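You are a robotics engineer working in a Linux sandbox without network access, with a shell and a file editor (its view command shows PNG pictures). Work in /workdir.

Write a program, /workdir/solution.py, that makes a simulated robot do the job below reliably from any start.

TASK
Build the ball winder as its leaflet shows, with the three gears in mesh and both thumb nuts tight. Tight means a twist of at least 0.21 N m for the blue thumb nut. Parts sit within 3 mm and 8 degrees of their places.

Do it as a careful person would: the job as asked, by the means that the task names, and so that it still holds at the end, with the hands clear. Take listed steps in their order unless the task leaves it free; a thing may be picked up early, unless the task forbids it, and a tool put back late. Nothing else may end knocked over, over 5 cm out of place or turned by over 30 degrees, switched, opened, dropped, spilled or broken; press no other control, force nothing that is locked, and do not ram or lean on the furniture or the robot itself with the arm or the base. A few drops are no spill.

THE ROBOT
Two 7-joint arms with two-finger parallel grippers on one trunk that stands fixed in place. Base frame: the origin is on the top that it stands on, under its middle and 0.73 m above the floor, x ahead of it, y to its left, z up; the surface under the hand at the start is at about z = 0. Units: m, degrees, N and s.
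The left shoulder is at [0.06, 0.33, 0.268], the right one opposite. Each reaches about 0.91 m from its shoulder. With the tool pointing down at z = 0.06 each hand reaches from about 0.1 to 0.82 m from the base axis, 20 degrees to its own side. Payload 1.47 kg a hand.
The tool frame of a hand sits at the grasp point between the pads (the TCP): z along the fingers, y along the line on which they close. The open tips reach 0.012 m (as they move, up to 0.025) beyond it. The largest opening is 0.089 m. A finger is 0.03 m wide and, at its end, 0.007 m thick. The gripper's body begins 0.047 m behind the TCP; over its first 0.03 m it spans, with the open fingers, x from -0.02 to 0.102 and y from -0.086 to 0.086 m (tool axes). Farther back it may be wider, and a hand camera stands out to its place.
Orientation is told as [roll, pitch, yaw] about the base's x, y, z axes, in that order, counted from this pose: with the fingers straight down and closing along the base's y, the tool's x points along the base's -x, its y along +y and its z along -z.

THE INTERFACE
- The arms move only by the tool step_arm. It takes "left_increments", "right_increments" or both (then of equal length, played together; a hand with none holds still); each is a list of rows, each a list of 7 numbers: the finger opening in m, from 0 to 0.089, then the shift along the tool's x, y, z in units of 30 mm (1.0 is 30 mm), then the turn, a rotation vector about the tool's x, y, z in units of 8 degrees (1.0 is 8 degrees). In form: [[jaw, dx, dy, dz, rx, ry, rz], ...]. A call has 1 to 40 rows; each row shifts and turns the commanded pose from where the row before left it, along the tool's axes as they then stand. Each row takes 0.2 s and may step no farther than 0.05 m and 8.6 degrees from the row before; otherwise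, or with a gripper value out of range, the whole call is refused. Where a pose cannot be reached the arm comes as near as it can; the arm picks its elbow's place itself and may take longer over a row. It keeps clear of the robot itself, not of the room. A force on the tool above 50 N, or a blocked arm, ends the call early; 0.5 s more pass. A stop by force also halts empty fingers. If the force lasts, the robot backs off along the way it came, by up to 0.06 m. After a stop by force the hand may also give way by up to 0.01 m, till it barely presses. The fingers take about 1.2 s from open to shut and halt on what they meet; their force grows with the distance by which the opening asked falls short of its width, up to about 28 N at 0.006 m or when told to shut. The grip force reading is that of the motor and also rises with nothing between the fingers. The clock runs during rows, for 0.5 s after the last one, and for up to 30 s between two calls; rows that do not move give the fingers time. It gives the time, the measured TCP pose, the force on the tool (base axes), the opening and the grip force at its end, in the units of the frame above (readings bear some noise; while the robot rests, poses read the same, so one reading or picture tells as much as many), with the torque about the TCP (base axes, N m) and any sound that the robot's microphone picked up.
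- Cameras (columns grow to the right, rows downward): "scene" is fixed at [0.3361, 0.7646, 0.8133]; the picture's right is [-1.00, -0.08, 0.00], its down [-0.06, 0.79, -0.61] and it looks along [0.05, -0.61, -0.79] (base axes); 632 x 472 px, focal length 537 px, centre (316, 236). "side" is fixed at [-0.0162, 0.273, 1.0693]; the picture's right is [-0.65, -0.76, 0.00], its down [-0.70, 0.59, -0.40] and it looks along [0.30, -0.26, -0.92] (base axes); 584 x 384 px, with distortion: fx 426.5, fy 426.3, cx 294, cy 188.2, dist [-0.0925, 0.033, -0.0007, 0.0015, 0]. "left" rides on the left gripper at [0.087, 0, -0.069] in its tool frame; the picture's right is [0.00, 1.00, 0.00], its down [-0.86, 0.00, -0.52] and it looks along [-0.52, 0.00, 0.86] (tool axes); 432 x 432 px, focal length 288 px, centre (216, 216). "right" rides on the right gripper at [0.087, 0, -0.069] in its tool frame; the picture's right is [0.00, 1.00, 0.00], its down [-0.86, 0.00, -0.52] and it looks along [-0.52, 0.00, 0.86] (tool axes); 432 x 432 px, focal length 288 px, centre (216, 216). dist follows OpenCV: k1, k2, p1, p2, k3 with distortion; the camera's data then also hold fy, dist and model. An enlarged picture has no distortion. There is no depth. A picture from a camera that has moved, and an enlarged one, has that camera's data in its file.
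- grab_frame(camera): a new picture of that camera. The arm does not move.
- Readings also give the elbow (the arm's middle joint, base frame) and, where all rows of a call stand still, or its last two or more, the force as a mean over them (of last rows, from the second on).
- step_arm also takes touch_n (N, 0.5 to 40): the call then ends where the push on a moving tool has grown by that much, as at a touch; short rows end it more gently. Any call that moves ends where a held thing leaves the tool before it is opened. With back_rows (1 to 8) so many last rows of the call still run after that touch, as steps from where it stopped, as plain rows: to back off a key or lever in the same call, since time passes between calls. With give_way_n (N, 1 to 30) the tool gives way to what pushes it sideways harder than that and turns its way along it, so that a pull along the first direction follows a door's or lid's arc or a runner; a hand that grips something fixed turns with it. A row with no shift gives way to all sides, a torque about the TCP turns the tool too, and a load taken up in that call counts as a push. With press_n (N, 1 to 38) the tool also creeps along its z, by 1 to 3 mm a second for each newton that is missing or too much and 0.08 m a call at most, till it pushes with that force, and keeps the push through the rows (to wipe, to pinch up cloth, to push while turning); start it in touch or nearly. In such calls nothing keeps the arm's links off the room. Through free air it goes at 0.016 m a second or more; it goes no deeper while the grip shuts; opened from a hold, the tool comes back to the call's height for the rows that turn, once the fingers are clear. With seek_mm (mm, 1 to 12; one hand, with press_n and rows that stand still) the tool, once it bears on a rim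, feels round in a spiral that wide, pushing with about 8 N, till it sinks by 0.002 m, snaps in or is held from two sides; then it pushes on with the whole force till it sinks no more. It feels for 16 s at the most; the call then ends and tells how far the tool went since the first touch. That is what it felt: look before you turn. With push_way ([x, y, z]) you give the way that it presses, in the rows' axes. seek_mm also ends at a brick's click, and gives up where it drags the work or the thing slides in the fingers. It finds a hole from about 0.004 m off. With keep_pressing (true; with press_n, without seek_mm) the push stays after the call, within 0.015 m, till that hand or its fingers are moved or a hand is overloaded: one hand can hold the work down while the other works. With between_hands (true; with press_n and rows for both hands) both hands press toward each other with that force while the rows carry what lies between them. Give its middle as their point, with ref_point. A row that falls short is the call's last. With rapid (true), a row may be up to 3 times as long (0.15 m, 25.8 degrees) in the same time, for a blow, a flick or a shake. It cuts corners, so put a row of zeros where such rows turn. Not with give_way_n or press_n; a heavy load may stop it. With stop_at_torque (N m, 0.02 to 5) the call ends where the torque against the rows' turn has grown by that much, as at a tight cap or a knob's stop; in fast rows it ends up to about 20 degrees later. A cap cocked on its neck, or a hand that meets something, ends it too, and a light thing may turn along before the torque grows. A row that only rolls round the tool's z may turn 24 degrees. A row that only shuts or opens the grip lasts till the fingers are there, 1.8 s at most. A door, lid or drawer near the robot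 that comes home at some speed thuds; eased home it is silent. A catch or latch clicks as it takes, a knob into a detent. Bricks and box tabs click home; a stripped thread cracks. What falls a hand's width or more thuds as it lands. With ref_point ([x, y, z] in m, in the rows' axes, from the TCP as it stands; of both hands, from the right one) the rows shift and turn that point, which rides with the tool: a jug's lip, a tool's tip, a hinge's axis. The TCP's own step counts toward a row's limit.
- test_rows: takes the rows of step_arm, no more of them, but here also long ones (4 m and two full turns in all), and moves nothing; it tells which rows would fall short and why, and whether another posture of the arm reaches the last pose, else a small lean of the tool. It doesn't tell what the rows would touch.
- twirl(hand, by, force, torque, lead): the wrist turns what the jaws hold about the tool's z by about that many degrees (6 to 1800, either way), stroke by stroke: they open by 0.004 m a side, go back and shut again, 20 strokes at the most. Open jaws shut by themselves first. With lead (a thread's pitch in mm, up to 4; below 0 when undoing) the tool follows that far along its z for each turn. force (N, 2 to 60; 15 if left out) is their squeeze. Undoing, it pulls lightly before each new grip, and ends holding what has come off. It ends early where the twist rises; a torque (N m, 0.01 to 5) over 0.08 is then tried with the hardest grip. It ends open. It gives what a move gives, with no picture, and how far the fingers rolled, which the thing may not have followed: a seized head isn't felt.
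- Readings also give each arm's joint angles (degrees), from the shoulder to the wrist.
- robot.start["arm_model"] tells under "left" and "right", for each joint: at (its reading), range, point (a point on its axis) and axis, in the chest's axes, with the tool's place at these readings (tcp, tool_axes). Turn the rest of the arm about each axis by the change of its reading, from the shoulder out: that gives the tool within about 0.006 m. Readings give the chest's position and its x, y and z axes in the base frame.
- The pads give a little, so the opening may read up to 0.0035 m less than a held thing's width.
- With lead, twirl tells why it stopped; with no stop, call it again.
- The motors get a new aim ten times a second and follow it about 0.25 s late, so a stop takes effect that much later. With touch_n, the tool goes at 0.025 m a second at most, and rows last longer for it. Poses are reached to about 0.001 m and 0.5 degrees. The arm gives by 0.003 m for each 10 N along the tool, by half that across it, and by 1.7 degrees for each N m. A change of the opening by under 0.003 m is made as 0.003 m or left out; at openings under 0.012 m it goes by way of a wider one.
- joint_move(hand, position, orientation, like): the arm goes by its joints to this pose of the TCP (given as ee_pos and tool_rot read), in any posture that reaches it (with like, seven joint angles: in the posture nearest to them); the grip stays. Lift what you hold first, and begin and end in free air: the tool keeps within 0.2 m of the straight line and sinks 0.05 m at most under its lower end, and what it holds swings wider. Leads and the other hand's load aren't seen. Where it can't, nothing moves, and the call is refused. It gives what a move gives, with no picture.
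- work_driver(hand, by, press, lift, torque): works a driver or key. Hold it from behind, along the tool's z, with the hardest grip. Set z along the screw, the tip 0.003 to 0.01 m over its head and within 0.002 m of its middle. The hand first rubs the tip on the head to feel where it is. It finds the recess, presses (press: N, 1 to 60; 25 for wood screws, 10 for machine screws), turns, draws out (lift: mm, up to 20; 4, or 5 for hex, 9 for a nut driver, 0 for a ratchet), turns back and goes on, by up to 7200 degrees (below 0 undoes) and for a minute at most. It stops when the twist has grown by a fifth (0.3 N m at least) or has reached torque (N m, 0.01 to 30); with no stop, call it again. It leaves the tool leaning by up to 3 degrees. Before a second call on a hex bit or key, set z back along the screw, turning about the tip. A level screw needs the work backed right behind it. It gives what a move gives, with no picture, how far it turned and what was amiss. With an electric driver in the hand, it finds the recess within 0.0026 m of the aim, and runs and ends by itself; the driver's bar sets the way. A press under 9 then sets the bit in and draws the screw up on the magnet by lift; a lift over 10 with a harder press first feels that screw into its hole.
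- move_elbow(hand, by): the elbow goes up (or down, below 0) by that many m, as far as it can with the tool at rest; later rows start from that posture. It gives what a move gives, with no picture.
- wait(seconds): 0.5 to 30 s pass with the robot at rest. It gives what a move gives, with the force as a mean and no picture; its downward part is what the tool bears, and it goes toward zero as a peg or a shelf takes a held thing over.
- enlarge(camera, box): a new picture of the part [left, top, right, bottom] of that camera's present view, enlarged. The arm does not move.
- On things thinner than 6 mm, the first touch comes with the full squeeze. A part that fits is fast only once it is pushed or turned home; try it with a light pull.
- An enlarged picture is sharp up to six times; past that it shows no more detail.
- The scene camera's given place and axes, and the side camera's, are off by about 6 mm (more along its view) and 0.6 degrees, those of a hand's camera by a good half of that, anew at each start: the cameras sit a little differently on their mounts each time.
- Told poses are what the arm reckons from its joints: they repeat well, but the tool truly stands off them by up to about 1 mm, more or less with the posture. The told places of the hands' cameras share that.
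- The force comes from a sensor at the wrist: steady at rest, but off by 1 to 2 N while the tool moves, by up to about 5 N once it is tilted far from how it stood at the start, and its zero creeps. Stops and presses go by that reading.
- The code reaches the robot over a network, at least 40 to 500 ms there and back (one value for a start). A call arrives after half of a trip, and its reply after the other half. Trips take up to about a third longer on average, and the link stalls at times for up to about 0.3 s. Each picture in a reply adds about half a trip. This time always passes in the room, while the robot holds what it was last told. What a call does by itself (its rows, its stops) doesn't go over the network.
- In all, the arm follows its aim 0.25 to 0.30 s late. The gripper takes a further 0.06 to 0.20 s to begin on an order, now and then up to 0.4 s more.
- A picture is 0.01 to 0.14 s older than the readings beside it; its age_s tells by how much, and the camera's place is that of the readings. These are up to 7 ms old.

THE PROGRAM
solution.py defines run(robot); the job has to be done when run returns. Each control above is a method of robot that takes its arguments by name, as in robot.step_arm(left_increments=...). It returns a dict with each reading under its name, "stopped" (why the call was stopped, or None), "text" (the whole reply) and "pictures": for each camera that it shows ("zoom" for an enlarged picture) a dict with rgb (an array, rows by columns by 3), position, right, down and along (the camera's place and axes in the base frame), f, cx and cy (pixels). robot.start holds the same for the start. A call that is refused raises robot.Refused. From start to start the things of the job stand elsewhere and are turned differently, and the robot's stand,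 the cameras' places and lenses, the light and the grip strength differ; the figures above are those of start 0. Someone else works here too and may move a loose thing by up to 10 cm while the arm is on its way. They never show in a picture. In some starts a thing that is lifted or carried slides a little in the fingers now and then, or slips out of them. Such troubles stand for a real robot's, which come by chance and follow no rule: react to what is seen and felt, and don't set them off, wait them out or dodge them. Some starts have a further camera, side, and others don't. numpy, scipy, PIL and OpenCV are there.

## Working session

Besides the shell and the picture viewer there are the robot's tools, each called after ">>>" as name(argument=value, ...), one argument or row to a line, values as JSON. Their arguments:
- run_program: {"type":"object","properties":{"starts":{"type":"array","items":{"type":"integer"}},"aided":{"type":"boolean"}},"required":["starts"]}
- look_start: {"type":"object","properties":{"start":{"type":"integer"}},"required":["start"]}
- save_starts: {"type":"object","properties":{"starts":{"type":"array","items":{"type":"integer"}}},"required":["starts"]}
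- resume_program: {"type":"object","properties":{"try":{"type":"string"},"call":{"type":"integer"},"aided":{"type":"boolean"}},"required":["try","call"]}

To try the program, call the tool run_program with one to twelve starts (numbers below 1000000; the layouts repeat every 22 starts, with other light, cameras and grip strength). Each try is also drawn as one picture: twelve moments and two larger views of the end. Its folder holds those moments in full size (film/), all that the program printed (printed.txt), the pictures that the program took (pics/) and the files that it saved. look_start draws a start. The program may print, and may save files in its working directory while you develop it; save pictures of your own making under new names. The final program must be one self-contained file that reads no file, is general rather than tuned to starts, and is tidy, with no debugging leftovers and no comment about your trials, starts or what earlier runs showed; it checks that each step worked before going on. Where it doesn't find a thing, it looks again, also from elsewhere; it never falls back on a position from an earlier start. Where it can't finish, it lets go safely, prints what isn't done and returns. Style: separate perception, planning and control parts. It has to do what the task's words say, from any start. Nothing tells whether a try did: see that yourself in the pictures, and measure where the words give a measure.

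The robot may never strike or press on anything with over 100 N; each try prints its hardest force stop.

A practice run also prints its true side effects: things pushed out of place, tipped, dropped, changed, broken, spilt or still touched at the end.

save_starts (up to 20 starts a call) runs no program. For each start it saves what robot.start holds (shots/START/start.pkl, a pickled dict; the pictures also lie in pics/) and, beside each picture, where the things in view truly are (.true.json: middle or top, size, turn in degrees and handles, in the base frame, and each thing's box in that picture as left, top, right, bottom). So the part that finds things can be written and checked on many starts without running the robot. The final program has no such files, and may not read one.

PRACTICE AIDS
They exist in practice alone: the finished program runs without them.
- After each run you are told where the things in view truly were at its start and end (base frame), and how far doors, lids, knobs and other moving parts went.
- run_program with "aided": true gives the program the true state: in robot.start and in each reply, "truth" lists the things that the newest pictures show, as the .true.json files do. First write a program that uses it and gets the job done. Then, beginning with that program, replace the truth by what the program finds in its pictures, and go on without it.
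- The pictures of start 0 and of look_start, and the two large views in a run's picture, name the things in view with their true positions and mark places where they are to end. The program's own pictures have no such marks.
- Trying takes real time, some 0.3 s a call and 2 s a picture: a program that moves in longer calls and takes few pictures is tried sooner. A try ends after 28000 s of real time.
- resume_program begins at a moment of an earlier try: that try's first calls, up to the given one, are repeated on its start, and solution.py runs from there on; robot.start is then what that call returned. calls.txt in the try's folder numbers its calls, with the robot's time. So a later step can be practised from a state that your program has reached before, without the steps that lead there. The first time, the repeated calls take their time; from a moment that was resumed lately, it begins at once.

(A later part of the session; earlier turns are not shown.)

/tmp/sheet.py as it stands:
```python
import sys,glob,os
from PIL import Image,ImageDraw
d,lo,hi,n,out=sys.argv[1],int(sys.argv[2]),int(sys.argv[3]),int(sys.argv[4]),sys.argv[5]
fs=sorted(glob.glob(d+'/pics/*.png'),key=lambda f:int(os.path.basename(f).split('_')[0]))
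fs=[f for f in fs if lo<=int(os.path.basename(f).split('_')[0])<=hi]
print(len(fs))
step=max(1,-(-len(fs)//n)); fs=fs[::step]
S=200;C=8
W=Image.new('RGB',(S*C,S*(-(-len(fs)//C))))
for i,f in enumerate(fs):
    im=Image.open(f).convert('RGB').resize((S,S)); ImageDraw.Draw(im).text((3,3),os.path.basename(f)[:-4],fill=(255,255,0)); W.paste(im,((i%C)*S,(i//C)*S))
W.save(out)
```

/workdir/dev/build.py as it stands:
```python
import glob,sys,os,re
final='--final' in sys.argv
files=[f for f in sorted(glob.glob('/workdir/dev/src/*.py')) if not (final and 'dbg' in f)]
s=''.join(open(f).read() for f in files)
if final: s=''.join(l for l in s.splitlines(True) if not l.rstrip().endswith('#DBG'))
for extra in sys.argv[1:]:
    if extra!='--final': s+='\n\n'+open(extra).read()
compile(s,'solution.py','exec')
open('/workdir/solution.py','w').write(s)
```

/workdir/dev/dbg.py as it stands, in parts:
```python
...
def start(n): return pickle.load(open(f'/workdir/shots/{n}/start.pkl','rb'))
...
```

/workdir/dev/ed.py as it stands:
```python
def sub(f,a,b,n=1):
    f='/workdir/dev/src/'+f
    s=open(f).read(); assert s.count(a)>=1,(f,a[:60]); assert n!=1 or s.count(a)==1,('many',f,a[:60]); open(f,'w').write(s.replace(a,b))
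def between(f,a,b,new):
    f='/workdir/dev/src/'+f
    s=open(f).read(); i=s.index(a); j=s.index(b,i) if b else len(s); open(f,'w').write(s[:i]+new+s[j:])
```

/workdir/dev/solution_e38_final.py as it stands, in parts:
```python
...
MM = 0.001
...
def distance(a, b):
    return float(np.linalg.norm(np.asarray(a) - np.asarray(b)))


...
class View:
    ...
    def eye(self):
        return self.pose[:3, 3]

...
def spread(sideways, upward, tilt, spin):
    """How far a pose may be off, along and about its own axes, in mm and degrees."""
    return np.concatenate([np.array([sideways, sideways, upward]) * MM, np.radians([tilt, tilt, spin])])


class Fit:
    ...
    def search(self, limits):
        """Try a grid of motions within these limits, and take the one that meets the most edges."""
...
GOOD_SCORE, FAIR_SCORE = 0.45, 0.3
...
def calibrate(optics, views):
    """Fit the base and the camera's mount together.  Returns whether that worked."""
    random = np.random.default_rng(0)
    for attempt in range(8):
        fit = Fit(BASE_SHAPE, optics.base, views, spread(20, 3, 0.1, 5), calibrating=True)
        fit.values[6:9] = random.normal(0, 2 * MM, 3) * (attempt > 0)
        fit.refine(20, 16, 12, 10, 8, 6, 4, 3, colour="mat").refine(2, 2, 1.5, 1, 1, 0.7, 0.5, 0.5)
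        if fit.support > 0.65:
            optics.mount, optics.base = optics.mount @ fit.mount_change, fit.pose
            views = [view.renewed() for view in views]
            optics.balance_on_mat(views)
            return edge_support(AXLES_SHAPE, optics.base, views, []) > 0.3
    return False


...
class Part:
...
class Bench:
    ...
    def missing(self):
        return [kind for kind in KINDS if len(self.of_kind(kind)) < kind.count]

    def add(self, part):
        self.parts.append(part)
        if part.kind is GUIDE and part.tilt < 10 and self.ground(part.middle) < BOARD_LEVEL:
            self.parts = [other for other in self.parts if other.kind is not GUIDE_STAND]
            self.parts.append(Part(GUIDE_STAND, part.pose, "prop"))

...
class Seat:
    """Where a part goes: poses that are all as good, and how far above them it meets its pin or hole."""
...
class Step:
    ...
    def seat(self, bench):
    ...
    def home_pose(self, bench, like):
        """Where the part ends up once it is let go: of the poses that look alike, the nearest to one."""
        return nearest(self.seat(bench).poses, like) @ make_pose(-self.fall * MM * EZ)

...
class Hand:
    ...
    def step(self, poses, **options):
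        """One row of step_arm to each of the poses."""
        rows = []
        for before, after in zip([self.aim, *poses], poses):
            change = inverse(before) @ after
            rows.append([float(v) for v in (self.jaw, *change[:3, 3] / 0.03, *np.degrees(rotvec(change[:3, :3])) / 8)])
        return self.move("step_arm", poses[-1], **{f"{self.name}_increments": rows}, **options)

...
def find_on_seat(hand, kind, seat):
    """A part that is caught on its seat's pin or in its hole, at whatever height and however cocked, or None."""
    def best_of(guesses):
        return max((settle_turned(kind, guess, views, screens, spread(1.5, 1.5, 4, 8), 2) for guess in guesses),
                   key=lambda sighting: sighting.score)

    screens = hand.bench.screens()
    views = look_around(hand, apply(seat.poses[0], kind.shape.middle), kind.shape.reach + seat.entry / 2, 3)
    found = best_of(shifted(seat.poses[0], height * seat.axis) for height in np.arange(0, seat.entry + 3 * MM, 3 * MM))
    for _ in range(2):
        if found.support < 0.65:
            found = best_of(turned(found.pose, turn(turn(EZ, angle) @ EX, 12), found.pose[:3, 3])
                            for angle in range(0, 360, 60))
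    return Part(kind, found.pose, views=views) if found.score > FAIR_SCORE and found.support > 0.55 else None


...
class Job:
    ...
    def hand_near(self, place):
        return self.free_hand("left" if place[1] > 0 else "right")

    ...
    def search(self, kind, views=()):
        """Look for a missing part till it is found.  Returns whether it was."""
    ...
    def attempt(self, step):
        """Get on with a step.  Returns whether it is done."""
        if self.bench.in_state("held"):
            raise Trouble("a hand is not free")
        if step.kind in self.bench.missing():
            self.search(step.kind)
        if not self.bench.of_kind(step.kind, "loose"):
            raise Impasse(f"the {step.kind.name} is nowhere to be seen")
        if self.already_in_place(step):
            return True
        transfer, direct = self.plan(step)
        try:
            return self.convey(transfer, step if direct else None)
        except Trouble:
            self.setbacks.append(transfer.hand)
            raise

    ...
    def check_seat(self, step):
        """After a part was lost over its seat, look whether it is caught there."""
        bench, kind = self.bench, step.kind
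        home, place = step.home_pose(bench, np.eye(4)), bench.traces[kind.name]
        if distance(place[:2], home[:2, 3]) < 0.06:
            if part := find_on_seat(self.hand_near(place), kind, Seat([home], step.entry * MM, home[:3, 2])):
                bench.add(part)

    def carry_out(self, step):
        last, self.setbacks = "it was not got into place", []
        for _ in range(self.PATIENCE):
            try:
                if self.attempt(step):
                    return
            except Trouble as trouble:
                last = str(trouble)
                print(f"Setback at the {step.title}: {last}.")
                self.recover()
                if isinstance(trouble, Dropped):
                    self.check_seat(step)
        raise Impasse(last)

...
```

```bash
cd /workdir/dev; cp -r src src_e38; cat > e39.py <<'EOF'
from ed import sub
import glob
def where(text):
    return [f.split('/')[-1] for f in glob.glob('/workdir/dev/src/*.py') if text in open(f).read()][0]
def edit(a,b): sub(where(a),a,b)
edit("views, spread(20, 3, 0.1, 5), calibrating=True)", "views, spread(20, 0.4, 0.1, 5), calibrating=True)")
edit("""    return Part(kind, found.pose, views=views) if found.score > FAIR_SCORE and found.support > 0.55 else None
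""", """    seen = found.score > FAIR_SCORE and found.support > 0.55 * kind.contrast
    return Part(kind, found.pose, views=views) if seen else None
""")
edit("""        if step.kind in self.bench.missing():
            self.search(step.kind)
""", """        if step.kind in self.bench.missing() and not self.search(step.kind):
            self.check_seat(step)
""")
edit('''        """After a part was lost over its seat, look whether it is caught there."""
        bench, kind = self.bench, step.kind
        home, place = step.home_pose(bench, np.eye(4)), bench.traces[kind.name]
        if distance(place[:2], home[:2, 3]) < 0.06:
            if part := find_on_seat(self.hand_near(place), kind, Seat([home], step.entry * MM, home[:3, 2])):
                bench.add(part)
''', '''        """Look whether a missing part is caught on the step's seat."""
        home = step.home_pose(self.bench, np.eye(4))
        if part := find_on_seat(self.hand_near(home[:3, 3]), step.kind, Seat([home], step.entry * MM, home[:3, 2])):
            self.bench.add(part)

    def lost_at_seat(self, step):
        place = self.bench.traces.get(step.kind.name)
        return place is not None and distance(place[:2], step.seat(self.bench).poses[0][:2, 3]) < 0.06
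''')
edit("""                if isinstance(trouble, Dropped):
                    self.check_seat(step)
""", """                if isinstance(trouble, Dropped) and self.lost_at_seat(step):
                    with contextlib.suppress(Trouble):
                        self.check_seat(step)
""")
EOF
python3 e39.py; python3 build.py --final; cd ..; diff dev/solution_e38_final.py solution.py; python3 -c "import solution"; awk 'length>120' solution.py; grep -n "    def lose" -A10 solution.py; grep -n "    def add" -A14 solution.py; grep -n "    def missing" -A6 solution.py
```

```text
1104c1104
<         fit = Fit(BASE_SHAPE, optics.base, views, spread(20, 3, 0.1, 5), calibrating=True)
---
>         fit = Fit(BASE_SHAPE, optics.base, views, spread(20, 0.4, 0.1, 5), calibrating=True)
2668c2668,2669
<     return Part(kind, found.pose, views=views) if found.score > FAIR_SCORE and found.support > 0.55 else None
---
>     seen = found.score > FAIR_SCORE and found.support > 0.55 * kind.contrast
>     return Part(kind, found.pose, views=views) if seen else None
3030,3031c3031,3032
<         if step.kind in self.bench.missing():
<             self.search(step.kind)
---
>         if step.kind in self.bench.missing() and not self.search(step.kind):
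>             self.check_seat(step)
3086,3091c3087,3094
<         """After a part was lost over its seat, look whether it is caught there."""
<         bench, kind = self.bench, step.kind
<         home, place = step.home_pose(bench, np.eye(4)), bench.traces[kind.name]
<         if distance(place[:2], home[:2, 3]) < 0.06:
<             if part := find_on_seat(self.hand_near(place), kind, Seat([home], step.entry * MM, home[:3, 2])):
<                 bench.add(part)
---
>         """Look whether a missing part is caught on the step's seat."""
>         home = step.home_pose(self.bench, np.eye(4))
>         if part := find_on_seat(self.hand_near(home[:3, 3]), step.kind, Seat([home], step.entry * MM, home[:3, 2])):
>             self.bench.add(part)
> 
>     def lost_at_seat(self, step):
>         place = self.bench.traces.get(step.kind.name)
>         return place is not None and distance(place[:2], step.seat(self.bench).poses[0][:2, 3]) < 0.06
3103,3104c3106,3108
<                 if isinstance(trouble, Dropped):
<                     self.check_seat(step)
---
>                 if isinstance(trouble, Dropped) and self.lost_at_seat(step):
>                     with contextlib.suppress(Trouble):
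>                         self.check_seat(step)
1195:    def lose(self, part, place):
1196-        self.parts.remove(part)
1197-        self.traces[part.kind.name] = place
1198-
1199-    def candidates(self, kind, views):
1200-        """Sightings of parts of a kind that are not yet known, the best first."""
1201-        wanted, sightings = kind.count - len(self.of_kind(kind)), []
1202-        places = GroundMap(self.base, *BENCH_AREA, 3 * MM, self.ground).likely_places(kind, views, self.screens())
1203-        for place in itertools.islice(places, wanted + 8):
1204-            screens = self.screens() + [(kind.shape, s.pose) for s in sightings if s.score > FAIR_SCORE]
1205-            near = views_of(place, views)
1189:    def add(self, part):
1190-        self.parts.append(part)
1191-        if part.kind is GUIDE and part.tilt < 10 and self.ground(part.middle) < BOARD_LEVEL:
1192-            self.parts = [other for other in self.parts if other.kind is not GUIDE_STAND]
1193-            self.parts.append(Part(GUIDE_STAND, part.pose, "prop"))
1194-
1195-    def lose(self, part, place):
1196-        self.parts.remove(part)
1197-        self.traces[part.kind.name] = place
1198-
1199-    def candidates(self, kind, views):
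1200-        """Sightings of parts of a kind that are not yet known, the best first."""
1201-        wanted, sightings = kind.count - len(self.of_kind(kind)), []
1202-        places = GroundMap(self.base, *BENCH_AREA, 3 * MM, self.ground).likely_places(kind, views, self.screens())
1203-        for place in itertools.islice(places, wanted + 8):
1186:    def missing(self):
1187-        return [kind for kind in KINDS if len(self.of_kind(kind)) < kind.count]
1188-
1189-    def add(self, part):
1190-        self.parts.append(part)
1191-        if part.kind is GUIDE and part.tilt < 10 and self.ground(part.middle) < BOARD_LEVEL:
1192-            self.parts = [other for other in self.parts if other.kind is not GUIDE_STAND]
```

>>> run_program(
  starts=[420,442,500,503,507,511],
)

```text
start 420: the program ran to its end; ended at 1982 s after 994 calls; force stops 0; side effects: none; picture: runs/047_start420/film.png
truly, at the start (base frame, m): flanged brass bush middle [0.506, 0.364, 0.024], turned -150.0 degrees; flanged brass bush middle [0.434, 0.222, 0.024], turned 91.0 degrees; flanged brass bush middle [0.198, 0.262, 0.024], turned -111.0 degrees; large crank gear middle [0.35, 0.31, 0.035], turned -90.0 degrees; white idler gear middle [0.498, 0.447, 0.022], turned -43.0 degrees; black spool gear middle [0.272, 0.462, 0.023], turned -47.0 degrees; steel axle washer middle [0.225, 0.13, 0.019], turned -90.0 degrees; steel axle washer middle [0.225, 0.07, 0.019], turned -90.0 degrees; crank grip middle [0.208, 0.385, 0.037], turned 68.0 degrees; slanted spool head middle [0.517, 0.074, 0.064], turned -135.0 degrees; spool disc middle [0.472, -0.315, 0.019], turned 111.0 degrees; winding spool middle [0.304, -0.164, 0.048], turned 100.0 degrees; wire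 yarn guide middle [0.335, -0.34, 0.08], turned -90.0 degrees; green tension post middle [0.151, -0.066, 0.008], turned -94.0 degrees; green tension post middle [0.306, -0.35, 0.035], turned -82.0 degrees; blue thumb nut middle [0.194, -0.177, 0.02], turned -24.0 degrees
truly, at the end (base frame, m): flanged brass bush middle [0.355, 0.027, 0.044], turned -104.0 degrees; flanged brass bush middle [0.355, -0.026, 0.044], turned 57.0 degrees; flanged brass bush middle [0.355, 0.112, 0.044], turned -97.0 degrees; large crank gear middle [0.356, 0.112, 0.059], turned -91.0 degrees; white idler gear middle [0.355, 0.027, 0.045], turned -90.0 degrees; black spool gear middle [0.355, -0.025, 0.047], turned 90.0 degrees; steel axle washer middle [0.355, 0.112, 0.06], turned -153.0 degrees; steel axle washer middle [0.355, 0.027, 0.06], turned 59.0 degrees; crank grip middle [0.356, 0.153, 0.072], turned 113.0 degrees; slanted spool head middle [0.356, -0.029, 0.104], turned -90.0 degrees; spool disc middle [0.356, -0.03, 0.114], turned -50.0 degrees; winding spool middle [0.355, -0.05, 0.158], turned 9.0 degrees; wire yarn guide middle [0.299, -0.086, 0.083], turned 90.0 degrees; green tension post middle [0.293, -0.042, 0.04], turned 78.0 degrees; green tension post middle [0.293, 0.0, 0.04], turned 176.0 degrees; blue thumb nut middle [0.355, 0.027, 0.072], turned -118.0 degrees
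Setback at the bush on the spool axle: the brass bush slipped from the fingers.
Setback at the thumb nut on the idler axle: the thumb nut holds fast.
The ball winder is built.

start 442: the program ran to its end; ended at 1855 s after 893 calls; force stops 0; side effects: none; picture: runs/047_start442/film.png
truly, at the start (base frame, m): flanged brass bush middle [0.506, 0.364, 0.024], turned -150.0 degrees; flanged brass bush middle [0.434, 0.222, 0.024], turned 90.0 degrees; flanged brass bush middle [0.198, 0.262, 0.024], turned -111.0 degrees; large crank gear middle [0.35, 0.31, 0.035], turned -90.0 degrees; white idler gear middle [0.498, 0.447, 0.022], turned -43.0 degrees; black spool gear middle [0.272, 0.462, 0.023], turned -47.0 degrees; steel axle washer middle [0.225, 0.13, 0.019], turned -90.0 degrees; steel axle washer middle [0.225, 0.07, 0.019], turned -90.0 degrees; crank grip middle [0.208, 0.385, 0.037], turned 68.0 degrees; slanted spool head middle [0.517, 0.074, 0.064], turned -135.0 degrees; spool disc middle [0.472, -0.315, 0.019], turned 111.0 degrees; winding spool middle [0.304, -0.164, 0.048], turned 100.0 degrees; wire yarn guide middle [0.335, -0.34, 0.08], turned -90.0 degrees; green tension post middle [0.151, -0.066, 0.008], turned -94.0 degrees; green tension post middle [0.306, -0.35, 0.035], turned -83.0 degrees; blue thumb nut middle [0.194, -0.177, 0.02], turned -24.0 degrees
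truly, at the end (base frame, m): flanged brass bush middle [0.356, 0.027, 0.044], turned -15.0 degrees; flanged brass bush middle [0.356, -0.025, 0.044], turned 150.0 degrees; flanged brass bush middle [0.355, 0.112, 0.044], turned -95.0 degrees; large crank gear middle [0.355, 0.111, 0.059], turned -90.0 degrees; white idler gear middle [0.356, 0.027, 0.045], turned -64.0 degrees; black spool gear middle [0.356, -0.025, 0.047], turned -90.0 degrees; steel axle washer middle [0.355, 0.112, 0.06], turned -138.0 degrees; steel axle washer middle [0.355, 0.027, 0.06], turned 172.0 degrees; crank grip middle [0.355, 0.152, 0.072], turned -37.0 degrees; slanted spool head middle [0.356, -0.029, 0.104], turned -90.0 degrees; spool disc middle [0.357, -0.029, 0.114], turned -43.0 degrees; winding spool middle [0.357, -0.05, 0.158], turned 11.0 degrees; wire yarn guide middle [0.3, -0.086, 0.083], turned 90.0 degrees; green tension post middle [0.294, -0.042, 0.04], turned 77.0 degrees; green tension post middle [0.294, 0.0, 0.04], turned 178.0 degrees; blue thumb nut middle [0.355, 0.027, 0.072], turned 38.0 degrees
Setback at the inner tension post: the left hand falls short of its goal.
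The ball winder is built.

start 500: the program ran to its end; ended at 1563 s after 867 calls; force stops 0; side effects: none; picture: runs/047_start500/film.png
truly, at the start (base frame, m): flanged brass bush middle [0.172, 0.249, 0.015], turned -67.0 degrees; flanged brass bush middle [0.228, 0.075, 0.024], turned 170.0 degrees; flanged brass bush middle [0.212, 0.385, 0.019], turned 176.0 degrees; large crank gear middle [0.338, 0.223, 0.035], turned 96.0 degrees; white idler gear middle [0.479, 0.132, 0.022], turned 54.0 degrees; black spool gear middle [0.357, 0.377, 0.021], turned 26.0 degrees; steel axle washer middle [0.225, 0.03, 0.019], turned -90.0 degrees; steel axle washer middle [0.225, -0.03, 0.019], turned -90.0 degrees; crank grip middle [0.526, 0.31, 0.037], turned -116.0 degrees; slanted spool head middle [0.473, -0.22, 0.064], turned 149.0 degrees; spool disc middle [0.44, -0.448, 0.019], turned -74.0 degrees; winding spool middle [0.343, -0.242, 0.048], turned 2.0 degrees; wire yarn guide middle [0.335, -0.44, 0.08], turned -90.0 degrees; green tension post middle [0.198, -0.275, 0.035], turned 25.0 degrees; green tension post middle [0.454, -0.101, 0.035], turned 76.0 degrees; blue thumb nut middle [0.437, -0.319, 0.02], turned -168.0 degrees
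truly, at the end (base frame, m): flanged brass bush middle [0.356, 0.011, 0.044], turned -67.0 degrees; flanged brass bush middle [0.356, -0.126, 0.044], turned -42.0 degrees; flanged brass bush middle [0.355, -0.073, 0.044], turned 160.0 degrees; large crank gear middle [0.356, 0.011, 0.059], turned -91.0 degrees; white idler gear middle [0.356, -0.074, 0.045], turned 168.0 degrees; black spool gear middle [0.356, -0.126, 0.047], turned 0.0 degrees; steel axle washer middle [0.356, 0.011, 0.06], turned 45.0 degrees; steel axle washer middle [0.356, -0.073, 0.06], turned 45.0 degrees; crank grip middle [0.357, 0.052, 0.072], turned 93.0 degrees; slanted spool head middle [0.356, -0.13, 0.104], turned -90.0 degrees; spool disc middle [0.355, -0.131, 0.114], turned 153.0 degrees; winding spool middle [0.356, -0.151, 0.158], turned 109.0 degrees; wire yarn guide middle [0.299, -0.186, 0.083], turned -90.0 degrees; green tension post middle [0.293, -0.101, 0.04], turned 114.0 degrees; green tension post middle [0.293, -0.143, 0.04], turned 105.0 degrees; blue thumb nut middle [0.355, -0.073, 0.072], turned -98.0 degrees
The ball winder is built.

start 503: the program ran to its end; ended at 1719 s after 829 calls; force stops 0; side effects: none; picture: runs/047_start503/film.png
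truly, at the start (base frame, m): flanged brass bush middle [0.448, 0.359, 0.024], turned -48.0 degrees; flanged brass bush middle [0.446, 0.151, 0.024], turned -164.0 degrees; flanged brass bush middle [0.464, 0.505, 0.01], turned -1.0 degrees; large crank gear middle [0.35, 0.31, 0.035], turned -90.0 degrees; white idler gear middle [0.546, 0.389, 0.022], turned -154.0 degrees; black spool gear middle [0.344, 0.437, 0.023], turned 116.0 degrees; steel axle washer middle [0.225, 0.13, 0.019], turned -90.0 degrees; steel axle washer middle [0.225, 0.07, 0.019], turned -90.0 degrees; crank grip middle [0.52, 0.13, 0.037], turned 33.0 degrees; slanted spool head middle [0.518, -0.081, 0.064], turned 2.0 degrees; spool disc middle [0.472, -0.346, 0.019], turned 14.0 degrees; winding spool middle [0.301, -0.223, 0.048], turned 150.0 degrees; wire yarn guide middle [0.335, -0.34, 0.08], turned -90.0 degrees; green tension post middle [0.279, -0.163, 0.035], turned -4.0 degrees; green tension post middle [0.196, -0.314, 0.035], turned -132.0 degrees; blue thumb nut middle [0.361, -0.265, 0.02], turned 41.0 degrees
truly, at the end (base frame, m): flanged brass bush middle [0.355, -0.026, 0.044], turned 59.0 degrees; flanged brass bush middle [0.355, 0.027, 0.044], turned 75.0 degrees; flanged brass bush middle [0.355, 0.112, 0.044], turned 169.0 degrees; large crank gear middle [0.356, 0.112, 0.059], turned -91.0 degrees; white idler gear middle [0.355, 0.027, 0.045], turned 13.0 degrees; black spool gear middle [0.355, -0.026, 0.047], turned 90.0 degrees; steel axle washer middle [0.355, 0.112, 0.06], turned -155.0 degrees; steel axle washer middle [0.355, 0.027, 0.06], turned -135.0 degrees; crank grip middle [0.356, 0.153, 0.072], turned -55.0 degrees; slanted spool head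 middle [0.355, -0.03, 0.104], turned -90.0 degrees; spool disc middle [0.355, -0.03, 0.114], turned -74.0 degrees; winding spool middle [0.355, -0.05, 0.158], turned -180.0 degrees; wire yarn guide middle [0.335, -0.34, 0.08], turned -90.0 degrees; green tension post middle [0.293, -0.043, 0.04], turned -170.0 degrees; green tension post middle [0.293, 0.0, 0.04], turned 44.0 degrees; blue thumb nut middle [0.355, 0.112, 0.072], turned -161.0 degrees
Setback at the outer tension post: the tension post does not sit right.
Setback at the outer tension post: no way for the right arm.
Setback at the outer tension post: no way for the right arm.
Setback at the outer tension post: no way for the right arm.
Setback at the outer tension post: no way for the right arm.
Setback at the outer tension post: no way for the right arm.
Setback at the outer tension post: no way for the right arm.
Setback at the outer tension post: no way for the right arm.
Setback at the outer tension post: no way for the right arm.
Setback at the outer tension post: no way for the right arm.
Setback at the outer tension post: no way for the right arm.
Setback at the outer tension post: no way for the right arm.
Setback at the outer tension post: no way for the right arm.
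Setback at the outer tension post: no way for the right arm.
Setback at the outer tension post: no way for the right arm.
Setback at the outer tension post: no way for the right arm.
Stopped: no way for the right arm.  Not done: outer tension post, yarn guide.

start 507: the program ran to its end; ended at 1851 s after 886 calls; force stops 0; side effects: none; picture: runs/047_start507/film.png
truly, at the start (base frame, m): flanged brass bush middle [0.208, 0.275, 0.024], turned 111.0 degrees; flanged brass bush middle [0.458, 0.159, 0.024], turned -129.0 degrees; flanged brass bush middle [0.171, 0.331, 0.019], turned 80.0 degrees; large crank gear middle [0.35, 0.26, 0.035], turned -90.0 degrees; white idler gear middle [0.443, 0.409, 0.022], turned -134.0 degrees; black spool gear middle [0.303, 0.433, 0.02], turned 96.0 degrees; steel axle washer middle [0.225, 0.08, 0.019], turned -90.0 degrees; steel axle washer middle [0.225, 0.02, 0.019], turned -90.0 degrees; crank grip middle [0.532, 0.338, 0.037], turned 111.0 degrees; slanted spool head middle [0.23, -0.423, 0.064], turned 152.0 degrees; spool disc middle [0.469, -0.273, 0.019], turned 93.0 degrees; winding spool middle [0.286, -0.23, 0.048], turned 104.0 degrees; wire yarn guide middle [0.335, -0.39, 0.08], turned -90.0 degrees; green tension post middle [0.466, -0.145, 0.035], turned 121.0 degrees; green tension post middle [0.472, -0.188, 0.035], turned -126.0 degrees; blue thumb nut middle [0.338, -0.188, 0.02], turned -62.0 degrees
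truly, at the end (base frame, m): flanged brass bush middle [0.355, -0.023, 0.044], turned -159.0 degrees; flanged brass bush middle [0.355, -0.076, 0.044], turned 147.0 degrees; flanged brass bush middle [0.355, 0.061, 0.044], turned -126.0 degrees; large crank gear middle [0.355, 0.061, 0.059], turned -91.0 degrees; white idler gear middle [0.355, -0.024, 0.045], turned 66.0 degrees; black spool gear middle [0.356, -0.076, 0.047], turned -1.0 degrees; steel axle washer middle [0.355, -0.023, 0.06], turned 59.0 degrees; steel axle washer middle [0.355, 0.061, 0.06], turned 45.0 degrees; crank grip middle [0.355, 0.102, 0.072], turned 124.0 degrees; slanted spool head middle [0.356, -0.08, 0.104], turned -90.0 degrees; spool disc middle [0.355, -0.08, 0.114], turned -11.0 degrees; winding spool middle [0.355, -0.101, 0.158], turned 15.0 degrees; wire yarn guide middle [0.299, -0.137, 0.083], turned -90.0 degrees; green tension post middle [0.293, -0.093, 0.04], turned -135.0 degrees; green tension post middle [0.293, -0.051, 0.04], turned -126.0 degrees; blue thumb nut middle [0.355, 0.061, 0.072], turned 113.0 degrees
The ball winder is built.

start 511: the program ran to its end; ended at 14 s after 8 calls; force stops 0; side effects: none; picture: runs/047_start511/film.png
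truly, at the start (base frame, m): flanged brass bush middle [0.179, 0.507, 0.024], turned -156.0 degrees; flanged brass bush middle [0.23, 0.455, 0.024], turned -5.0 degrees; flanged brass bush middle [0.428, 0.106, 0.024], turned -42.0 degrees; large crank gear middle [0.415, 0.319, 0.035], turned 2.0 degrees; white idler gear middle [0.47, 0.471, 0.022], turned -112.0 degrees; black spool gear middle [0.254, 0.535, 0.02], turned 98.0 degrees; steel axle washer middle [0.175, 0.18, 0.019], turned -90.0 degrees; steel axle washer middle [0.175, 0.12, 0.019], turned -90.0 degrees; crank grip middle [0.325, 0.514, 0.037], turned 63.0 degrees; slanted spool head middle [0.353, -0.203, 0.064], turned 17.0 degrees; spool disc middle [0.443, -0.015, 0.019], turned -96.0 degrees; winding spool middle [0.225, -0.258, 0.048], turned -93.0 degrees; wire yarn guide middle [0.285, -0.29, 0.08], turned -90.0 degrees; green tension post middle [0.31, -0.095, 0.035], turned 145.0 degrees; green tension post middle [0.18, -0.181, 0.035], turned 165.0 degrees; blue thumb nut middle [0.121, 0.201, 0.012], turned -130.0 degrees
truly, at the end (base frame, m): flanged brass bush middle [0.428, 0.106, 0.024], turned -42.0 degrees; large crank gear middle [0.415, 0.319, 0.035], turned 2.0 degrees; white idler gear middle [0.47, 0.471, 0.022], turned -112.0 degrees; steel axle washer middle [0.175, 0.18, 0.019], turned -90.0 degrees; steel axle washer middle [0.175, 0.12, 0.019], turned -90.0 degrees; crank grip middle [0.325, 0.514, 0.037], turned 63.0 degrees; slanted spool head middle [0.353, -0.203, 0.064], turned 17.0 degrees; spool disc middle [0.443, -0.015, 0.019], turned -96.0 degrees; winding spool middle [0.225, -0.258, 0.048], turned -93.0 degrees; wire yarn guide middle [0.285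, -0.29, 0.08], turned -90.0 degrees; green tension post middle [0.31, -0.095, 0.035], turned 145.0 degrees; green tension post middle [0.18, -0.181, 0.035], turned 165.0 degrees; blue thumb nut middle [0.121, 0.201, 0.012], turned -130.0 degrees; blue thumb nut middle [0.477, -0.104, 0.02], turned -173.0 degrees
Stopped: no way for the left arm.  Not done: bush on the spool axle, bush on the idler axle, bush on the crank axle, crank gear, idler gear, spool gear, washer on the idler axle, washer on the crank axle, thumb nut on the idler axle, thumb nut on the crank axle, crank grip, spool head, spool disc, winding spool, inner tension post, outer tension post, yarn guide.
```

```bash
cd /workdir; cat dev/src/54_route.py; cat runs/047_start511/calls.txt; tail -30 runs/047_start503/calls.txt
```

```text
CENTRE_POLE = ((-250, 70), (-45, 45), (0, 900))
COLUMN = ((69, 18), (60, 270))                      # radii and heights of what each arm stands on
COLUMN_GUARD = ((86, 115), (80, 140), (74, 270))    # the robot keeps its hands outside these


class Space:
    """Where one arm may go, with the other arm standing as it does.

    Its things have their true sizes; its obstacles add the room that the robot leaves round itself.
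    """
    TRAVEL_GAP = 14 * MM
    LINK_GAP = 12 * MM
    MOST_BEND = 159         # of the elbow

    def __init__(self, arm, blocks, other_arm, other_joints, barred=(), leeway=0.0):
        def with_robot(column, room):
            others = [Block(make_pose(centre), (0, 0, 0), False, radius + room)
                      for centre, radius in zip(other_arm.balls(other_joints)[0], BALL_RADII)]
            columns = [drum(r, 0, top, *a.shoulder[:2] / MM) for a in (other_arm, arm) for r, top in column]
            everything = Obstacles([*blocks, slab(*CENTRE_POLE), *others, *columns])
            everything.padding -= leeway
            return everything

        self.arm, self.barred = arm, barred
        self.things, self.obstacles = with_robot(COLUMN, 8 * MM), with_robot(COLUMN_GUARD, 19 * MM)

    def bars(self, tool):
        """Whether the tool has come to grief at much the same pose."""
        return any(distance(tool[:3, 3], pose[:3, 3]) < 12 * MM
                   and np.linalg.norm(tool[:3, :3] - pose[:3, :3]) < 0.5 for pose in self.barred)

    def link_gaps(self, joints, cloud=None):
        """The least gap of the arm's links to anything, its own hand and load too, for many postures."""
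        balls = self.arm.balls(joints)
        links = BALL_LINKS < 6
        gaps = self.things.distances(balls[:, links].reshape(-1, 3))
        gaps = gaps.reshape(len(balls), links.sum(), -1) - BALL_RADII[links, None]
        gaps[:, BALL_LINKS[links] < 2, -len(COLUMN):] = 1
        i, j = BALL_PAIRS
        own = np.linalg.norm(balls[:, i] - balls[:, j], axis=2) - BALL_RADII[i] - BALL_RADII[j]
        least = np.minimum(gaps.min((1, 2)), own.min(1) + 8 * MM)
        if cloud is not None:
            upper, tools = BALL_LINKS < 3, self.arm.tools(joints)
            centres = (balls[:, upper] - tools[:, None, :3, 3]) @ tools[:, :3, :3]
            spans = cdist(centres.reshape(-1, 3), cloud.coarse).min(1).reshape(len(balls), -1)
            least = np.minimum(least, (spans - BALL_RADII[upper]).min(1) - 8 * MM)
        return least

    def postures(self, tool, near=None, step=2.0):
        """Clear postures for a tool pose with their costs, the most comfortable first."""
        joints = self.arm.postures(tool, step)
        joints = joints[joints[:, 3] < self.MOST_BEND]
        if len(joints) == 0:
            return joints, np.zeros(0)
        gaps = self.link_gaps(joints)
        joints, gaps = joints[gaps > self.LINK_GAP], gaps[gaps > self.LINK_GAP]
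        elbows = self.arm.links(joints)[1]
        cost = (np.maximum(0, 1 - self.arm.slack(joints) / 22) ** 2 * 3
                + np.maximum(0, 1 - gaps / (50 * MM)) ** 2 * 3
                + np.maximum(0, 1 - np.abs(joints[:, 5]) / 25) ** 2
                + np.maximum(0, 1 - joints[:, 3] / 50) ** 2 * 3
                + np.maximum(0, (joints[:, 3] - 146) / 7) ** 2
                + np.maximum(0, (np.abs(joints[:, 4]) - 75) / 35) ** 2
                + np.maximum(0, 0.5 - elbows[:, 2]) * 2
                + (joints[:, 2] / 150) ** 2 + (joints[:, 4] / 150) ** 2)
        if near is not None:
            cost = cost + np.linalg.norm(joints - near, axis=1) / 150
        order = np.argsort(cost)
        return joints[order], cost[order]

    def follow(self, joints, tools, cloud=None, checked=0):
        """Postures that carry on smoothly from these joints through the poses, or None."""
        path = [joints]
        for tool in tools:
            options = self.arm.postures(tool, step=1.0)
            if len(options) == 0:
                return None
            change = np.linalg.norm(options - path[-1], axis=1)
            if change.min() > 60:
                return None
            path.append(options[change.argmin()])
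        path = np.array(path[checked:])
        if self.link_gaps(path, cloud).min() < self.LINK_GAP or self.arm.slack(path).min() < 4:
            return None
        return path

    def sight_gap(self, joints, eye, target, size):
        """By how much the view of a thing of this radius misses everything else."""
        shares = np.linspace(0.1, 1 - size / distance(eye, target), 16)
        points = eye + shares[:, None] * (target - eye)
        links = BALL_LINKS < 5
        own = np.linalg.norm(points[:, None] - self.arm.balls(joints)[0, links], axis=2) - BALL_RADII[links]
        gaps = np.minimum(self.things.distances(points).min(1), own.min(1))
        return float((gaps - size * shares).min())

    def passable(self, start, end, cloud, obstacles, gap, link_gap):
        count = int(np.abs(end - start).max() / 2.5) + 2
        joints = start + np.linspace(0, 1, count)[:, None] * (end - start)
        return (self.link_gaps(joints, cloud).min() >= link_gap
                and obstacles.clearance(cloud, self.arm.tools(joints), gap) >= gap)

    def route(self, start, end, cloud):
        """Postures to pass through, joint by joint in straight lines, or None."""
        if self.obstacles.clearance(cloud, self.arm.tools(start)) < 0:
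            free = self._way_out(start, cloud)
            rest = free is not None and self.route(free, end, cloud)
            return [free] + rest if rest else None
        ends = np.array([start, end])
        gap = min(self.TRAVEL_GAP, 0.8 * self.obstacles.clearance(cloud, self.arm.tools(ends)))
        link_gap = min(self.LINK_GAP, self.link_gaps(ends, cloud).min() - 2 * MM)
        for obstacles in (self.obstacles, self.things) if gap >= 0 else ():
            passable = functools.partial(self.passable, cloud=cloud, obstacles=obstacles, gap=gap, link_gap=link_gap)
            if path := self._plain_route(start, end, passable) or self._grow_trees(start, end, passable):
                return self._shortened(path, passable)
        return None

    def _plain_route(self, start, end, passable):
        """A path straight across, or one that first goes up and at last comes down; or None."""
        if passable(start, end):
            return [start, end]
        for rise in (0.04, 0.08, 0.13, 0.2):
            raised = [self.follow(q, [shifted(self.arm.tools(q)[0], rise * k * EZ) for k in (0.5, 1)])
                      for q in (start, end)]
            if raised[0] is not None and raised[1] is not None:
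                path = [start, raised[0][-1], raised[1][-1], end]
                if all(passable(a, b) for a, b in zip(path, path[1:])):
                    return path
        return None

    def _way_out(self, joints, cloud):
        """The nearest posture with some room round the hand, for a hand that starts without."""
        ways = [EZ] + [turn(EZ, angle) @ EX for angle in range(0, 360, 45)]
        for reach, way in itertools.product((0.02, 0.04, 0.07), ways):
            path = self.follow(joints, [shifted(self.arm.tools(joints)[0], reach * way)], checked=1)
            if path is not None and self.obstacles.clearance(cloud, self.arm.tools(path[-1])) > 8 * MM:
                return path[-1]
        return None

    def _grow_trees(self, start, end, passable, tries=400):
        """A path where two random trees from its ends meet, or None."""
        random = np.random.default_rng(0)
        trees = [[(start, None)], [(end, None)]]

        def extend(tree, goal, reach):
            node = min(tree, key=lambda n: distance(n[0], goal))
            step = goal - node[0]
            joints = node[0] + step * min(1, reach / max(np.linalg.norm(step), 1e-9))
            if passable(node[0], joints):
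                tree.append((joints, node))
                return tree[-1]
            return None

        def branch(node):
            return [] if node is None else [node[0]] + branch(node[1])

        for attempt in range(tries):
            blend = start + random.random() * (end - start)
            goal = blend + random.normal(0, 20 + attempt / 8, 7)
            goal = np.clip(goal, self.arm.limits[:, 0] + 5, self.arm.limits[:, 1] - 5)
            side = attempt % 2
            grown = extend(trees[side], goal, 45)
            met = grown and extend(trees[1 - side], grown[0], 1e6)
            if met:
                path = branch(grown)[::-1] + branch(met)[1:]
                return path[::-1] if side else path
        return None

    @staticmethod
    def _shortened(path, passable):
        short, i = [], 0
        while i < len(path) - 1:
            i = next((j for j in range(len(path) - 1, i + 1, -1) if passable(path[i], path[j])), i + 1)
            short.append(path[i])
        return short
1 1.6 s step_arm
2 2.5 s joint_move
3 4.0 s joint_move
4 6.0 s joint_move
5 8.0 s joint_move
6 10.0 s joint_move
7 12.0 s joint_move
8 14.0 s joint_move
790 1640.5 s enlarge
791 1642.9 s joint_move
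792 1645.0 s joint_move
793 1647.1 s joint_move
794 1648.5 s wait
795 1648.7 s enlarge
796 1650.4 s joint_move
797 1652.2 s joint_move
798 1654.1 s joint_move
799 1655.4 s joint_move
800 1656.8 s wait
801 1657.0 s enlarge
802 1661.4 s joint_move
803 1663.7 s joint_move
804 1665.1 s wait
805 1665.4 s grab_frame
806 1667.6 s joint_move
807 1669.5 s joint_move
808 1670.9 s wait
809 1671.2 s grab_frame
810 1678.8 s joint_move
811 1681.4 s joint_move
812 1706.3 s joint_move
813 1708.2 s joint_move
814 1709.5 s joint_move
815 1711.6 s joint_move
816 1713.6 s joint_move
817 1715.6 s joint_move
818 1717.6 s joint_move
819 1719.0 s joint_move
```

>>> save_starts(
  starts=[511,503],
)

```text
shots/511: start.pkl, pics/000_scene.true.json, pics/000_right.true.json, pics/000_left.true.json, pics/000_side.true.json
shots/503: start.pkl, pics/000_scene.true.json, pics/000_right.true.json, pics/000_left.true.json, pics/000_side.true.json
```

View /workdir/runs/047_start503/film.png

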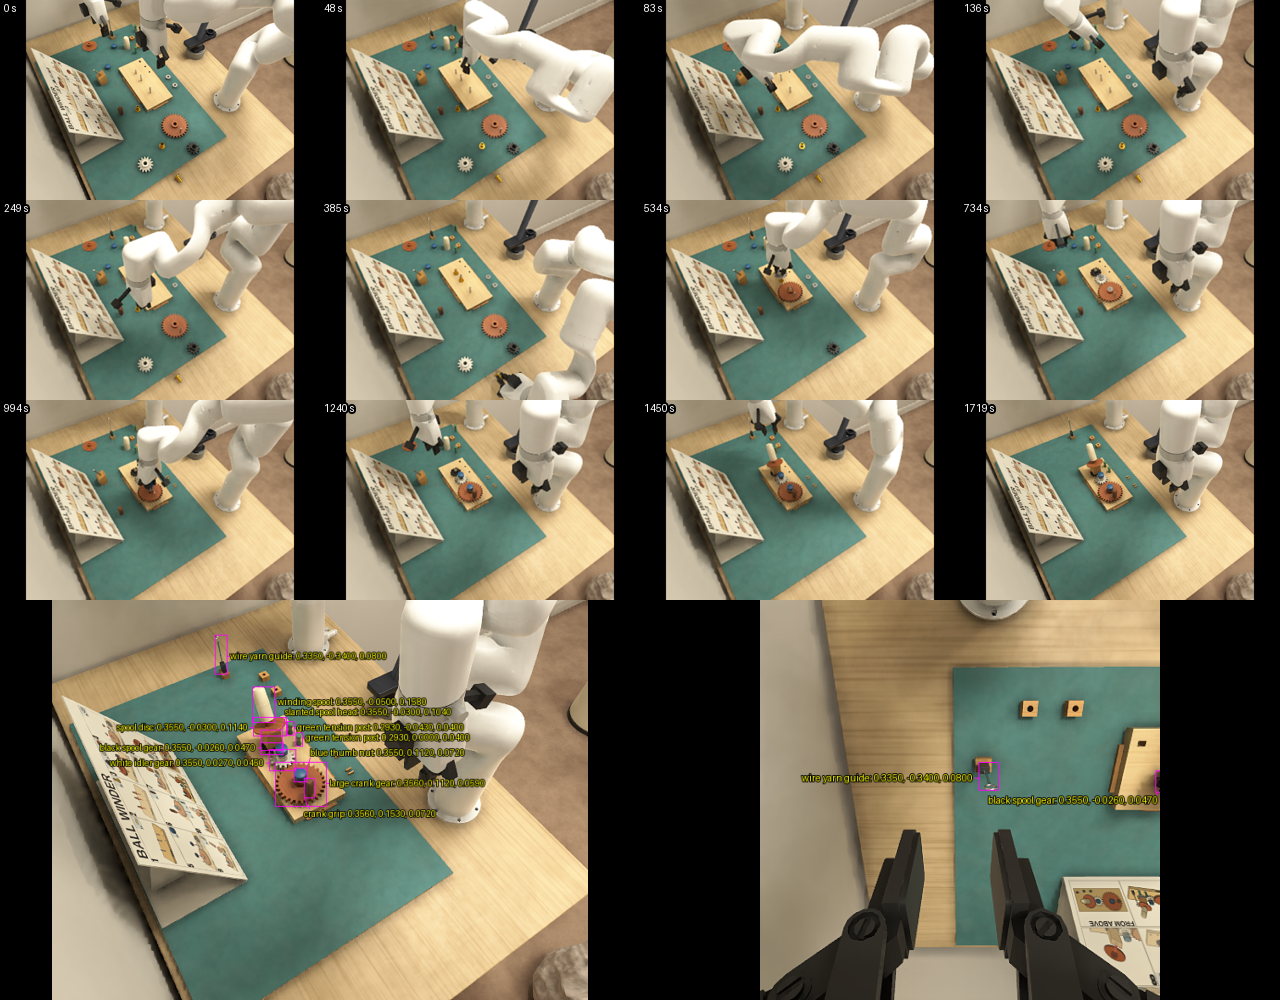

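View /workdir/runs/047_start511/film.png

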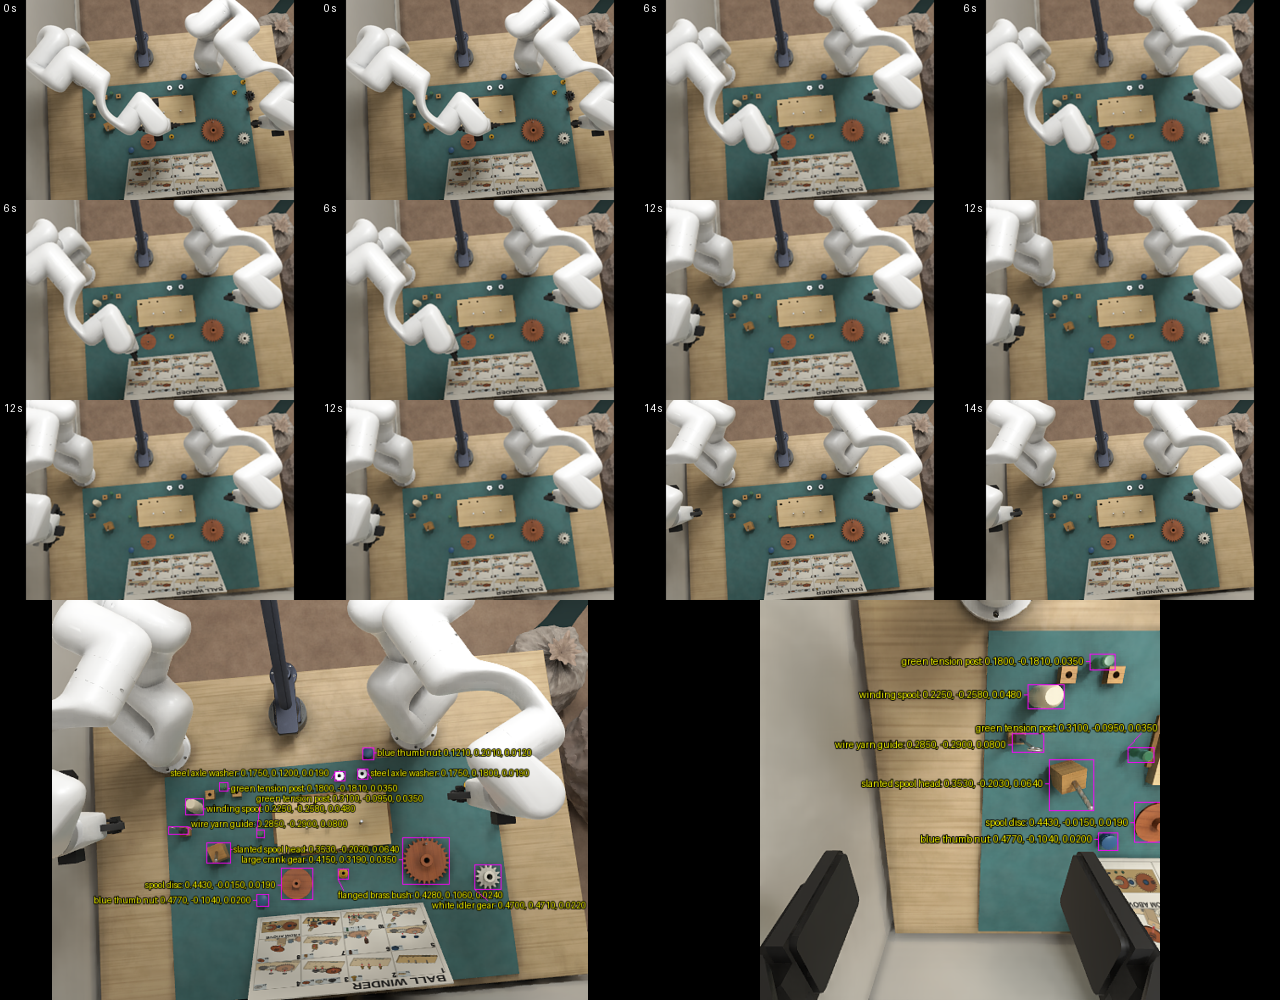

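```bash
cd /workdir/runs/047_start503; ls pics | grep png | sort -n | tail -22 | tr '\n' ' '; for f in $(ls pics | grep json | sort -n | tail -12); do echo $f $(cut -c1-150 pics/$f); done; sed -n 755,790p calls.txt | tr '\n' ';'; python3 /tmp/sheet.py . 800 900 24 /tmp/s4.png; cd /workdir; cp solution.py dev/solution_e39_final.py; cat > solution.py <<'EOF'
import pickle
def run(robot):
    r = robot.wait(seconds=0.5)
    pickle.dump({k: v for k, v in r.items() if k != "pictures"}, open("state.pkl", "wb"))
    print(robot.start["text"])
    print(r["text"])
EOF
```

```text
773_zoom.png 780_left.png 781_zoom.png 784_zoom.png 790_zoom.png 799_left.png 800_zoom.png 806_zoom.png 811_zoom.png 817_zoom.png 820_zoom.png 823_zoom.png 829_zoom.png 834_zoom.png 838_left.png 843_left.png 847_left.png 857_zoom.png 862_zoom.png 868_zoom.png 872_left.png 876_left.png 820_zoom.json {"position": [0.2922, 0.1359, 0.2571], "right": [1.0, 0.0001, 0.0021], "down": [-0.001, -0.8492, 0.5281], "along": [0.0019, -0.5282, -0.8492], "f": 15
823_zoom.json {"position": [0.2922, 0.1359, 0.257], "right": [1.0, 0.0002, 0.0021], "down": [-0.0009, -0.8492, 0.5281], "along": [0.0019, -0.5282, -0.8492], "f": 12
829_zoom.json {"position": [0.1762, -0.0671, 0.2566], "right": [-0.5009, 0.8655, 0.0003], "down": [0.7342, 0.4246, 0.5297], "along": [0.4584, 0.2655, -0.8482], "f":
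834_zoom.json {"position": [0.4092, 0.0678, 0.2571], "right": [0.4958, -0.8684, 0.0014], "down": [-0.7375, -0.4202, 0.5287], "along": [-0.4586, -0.2632, -0.8488], "
838_left.json {"position": [0.366, 0.0008, 0.2852], "right": [-0.0037, -1.0, -0.0008], "down": [-0.9663, 0.0033, 0.2577], "along": [-0.2577, 0.0018, -0.9663], "f":
843_left.json {"position": [0.1553, -0.0785, 0.2645], "right": [-0.4999, 0.8661, 0.0023], "down": [0.7334, 0.4219, 0.533], "along": [0.4606, 0.2682, -0.8462], "f":
847_left.json {"position": [0.2136, 0.1383, 0.2647], "right": [0.8672, 0.4979, 0.0005], "down": [0.4221, -0.7358, 0.5296], "along": [0.2641, -0.4591, -0.8483], "f":
857_zoom.json {"position": [0.2286, -0.1096, 0.2587], "right": [-0.864, 0.5034, -0.0008], "down": [0.4263, 0.7323, 0.5311], "along": [0.268, 0.4585, -0.8474], "f":
862_zoom.json {"position": [0.3554, 0.1099, 0.2595], "right": [0.8648, -0.5021, 0.0019], "down": [-0.4278, -0.7349, 0.5263], "along": [-0.2629, -0.456, -0.8503], "f
868_zoom.json {"position": [0.1182, 0.1007, 0.236], "right": [0.5011, 0.8654, -0.0014], "down": [0.5781, -0.3335, 0.7447], "along": [0.6441, -0.3739, -0.6673], "f":
872_left.json {"position": [0.6474, 0.0014, 0.2314], "right": [0.0023, -1.0, 0.0025], "down": [-0.6705, 0.0003, 0.7418], "along": [-0.7419, -0.0034, -0.6705], "f":
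876_left.json {"position": [0.4022, 0.1595, 0.2651], "right": [1.0, 0.0013, 0.0018], "down": [0.0002, -0.8501, 0.5266], "along": [0.0021, -0.5266, -0.8501], "f": 28
755 1582.2 s joint_move;756 1583.6 s wait;757 1583.9 s enlarge;758 1586.4 s joint_move;759 1588.6 s joint_move;760 1590.7 s joint_move;761 1592.9 s joint_move;762 1594.3 s wait;763 1594.6 s enlarge;764 1597.0 s joint_move;765 1599.1 s joint_move;766 1601.2 s joint_move;767 1602.6 s wait;768 1602.9 s enlarge;769 1607.1 s joint_move;770 1608.4 s wait;771 1608.7 s grab_frame;772 1611.0 s joint_move;773 1613.1 s joint_move;774 1615.1 s joint_move;775 1616.5 s wait;776 1616.7 s grab_frame;777 1618.8 s joint_move;778 1620.5 s joint_move;779 1621.9 s wait;780 1622.2 s grab_frame;781 1625.2 s joint_move;782 1627.3 s joint_move;783 1629.3 s joint_move;784 1631.4 s joint_move;785 1633.6 s joint_move;786 1635.6 s joint_move;787 1637.7 s joint_move;788 1638.9 s joint_move;789 1640.3 s wait;790 1640.5 s enlarge;16
```

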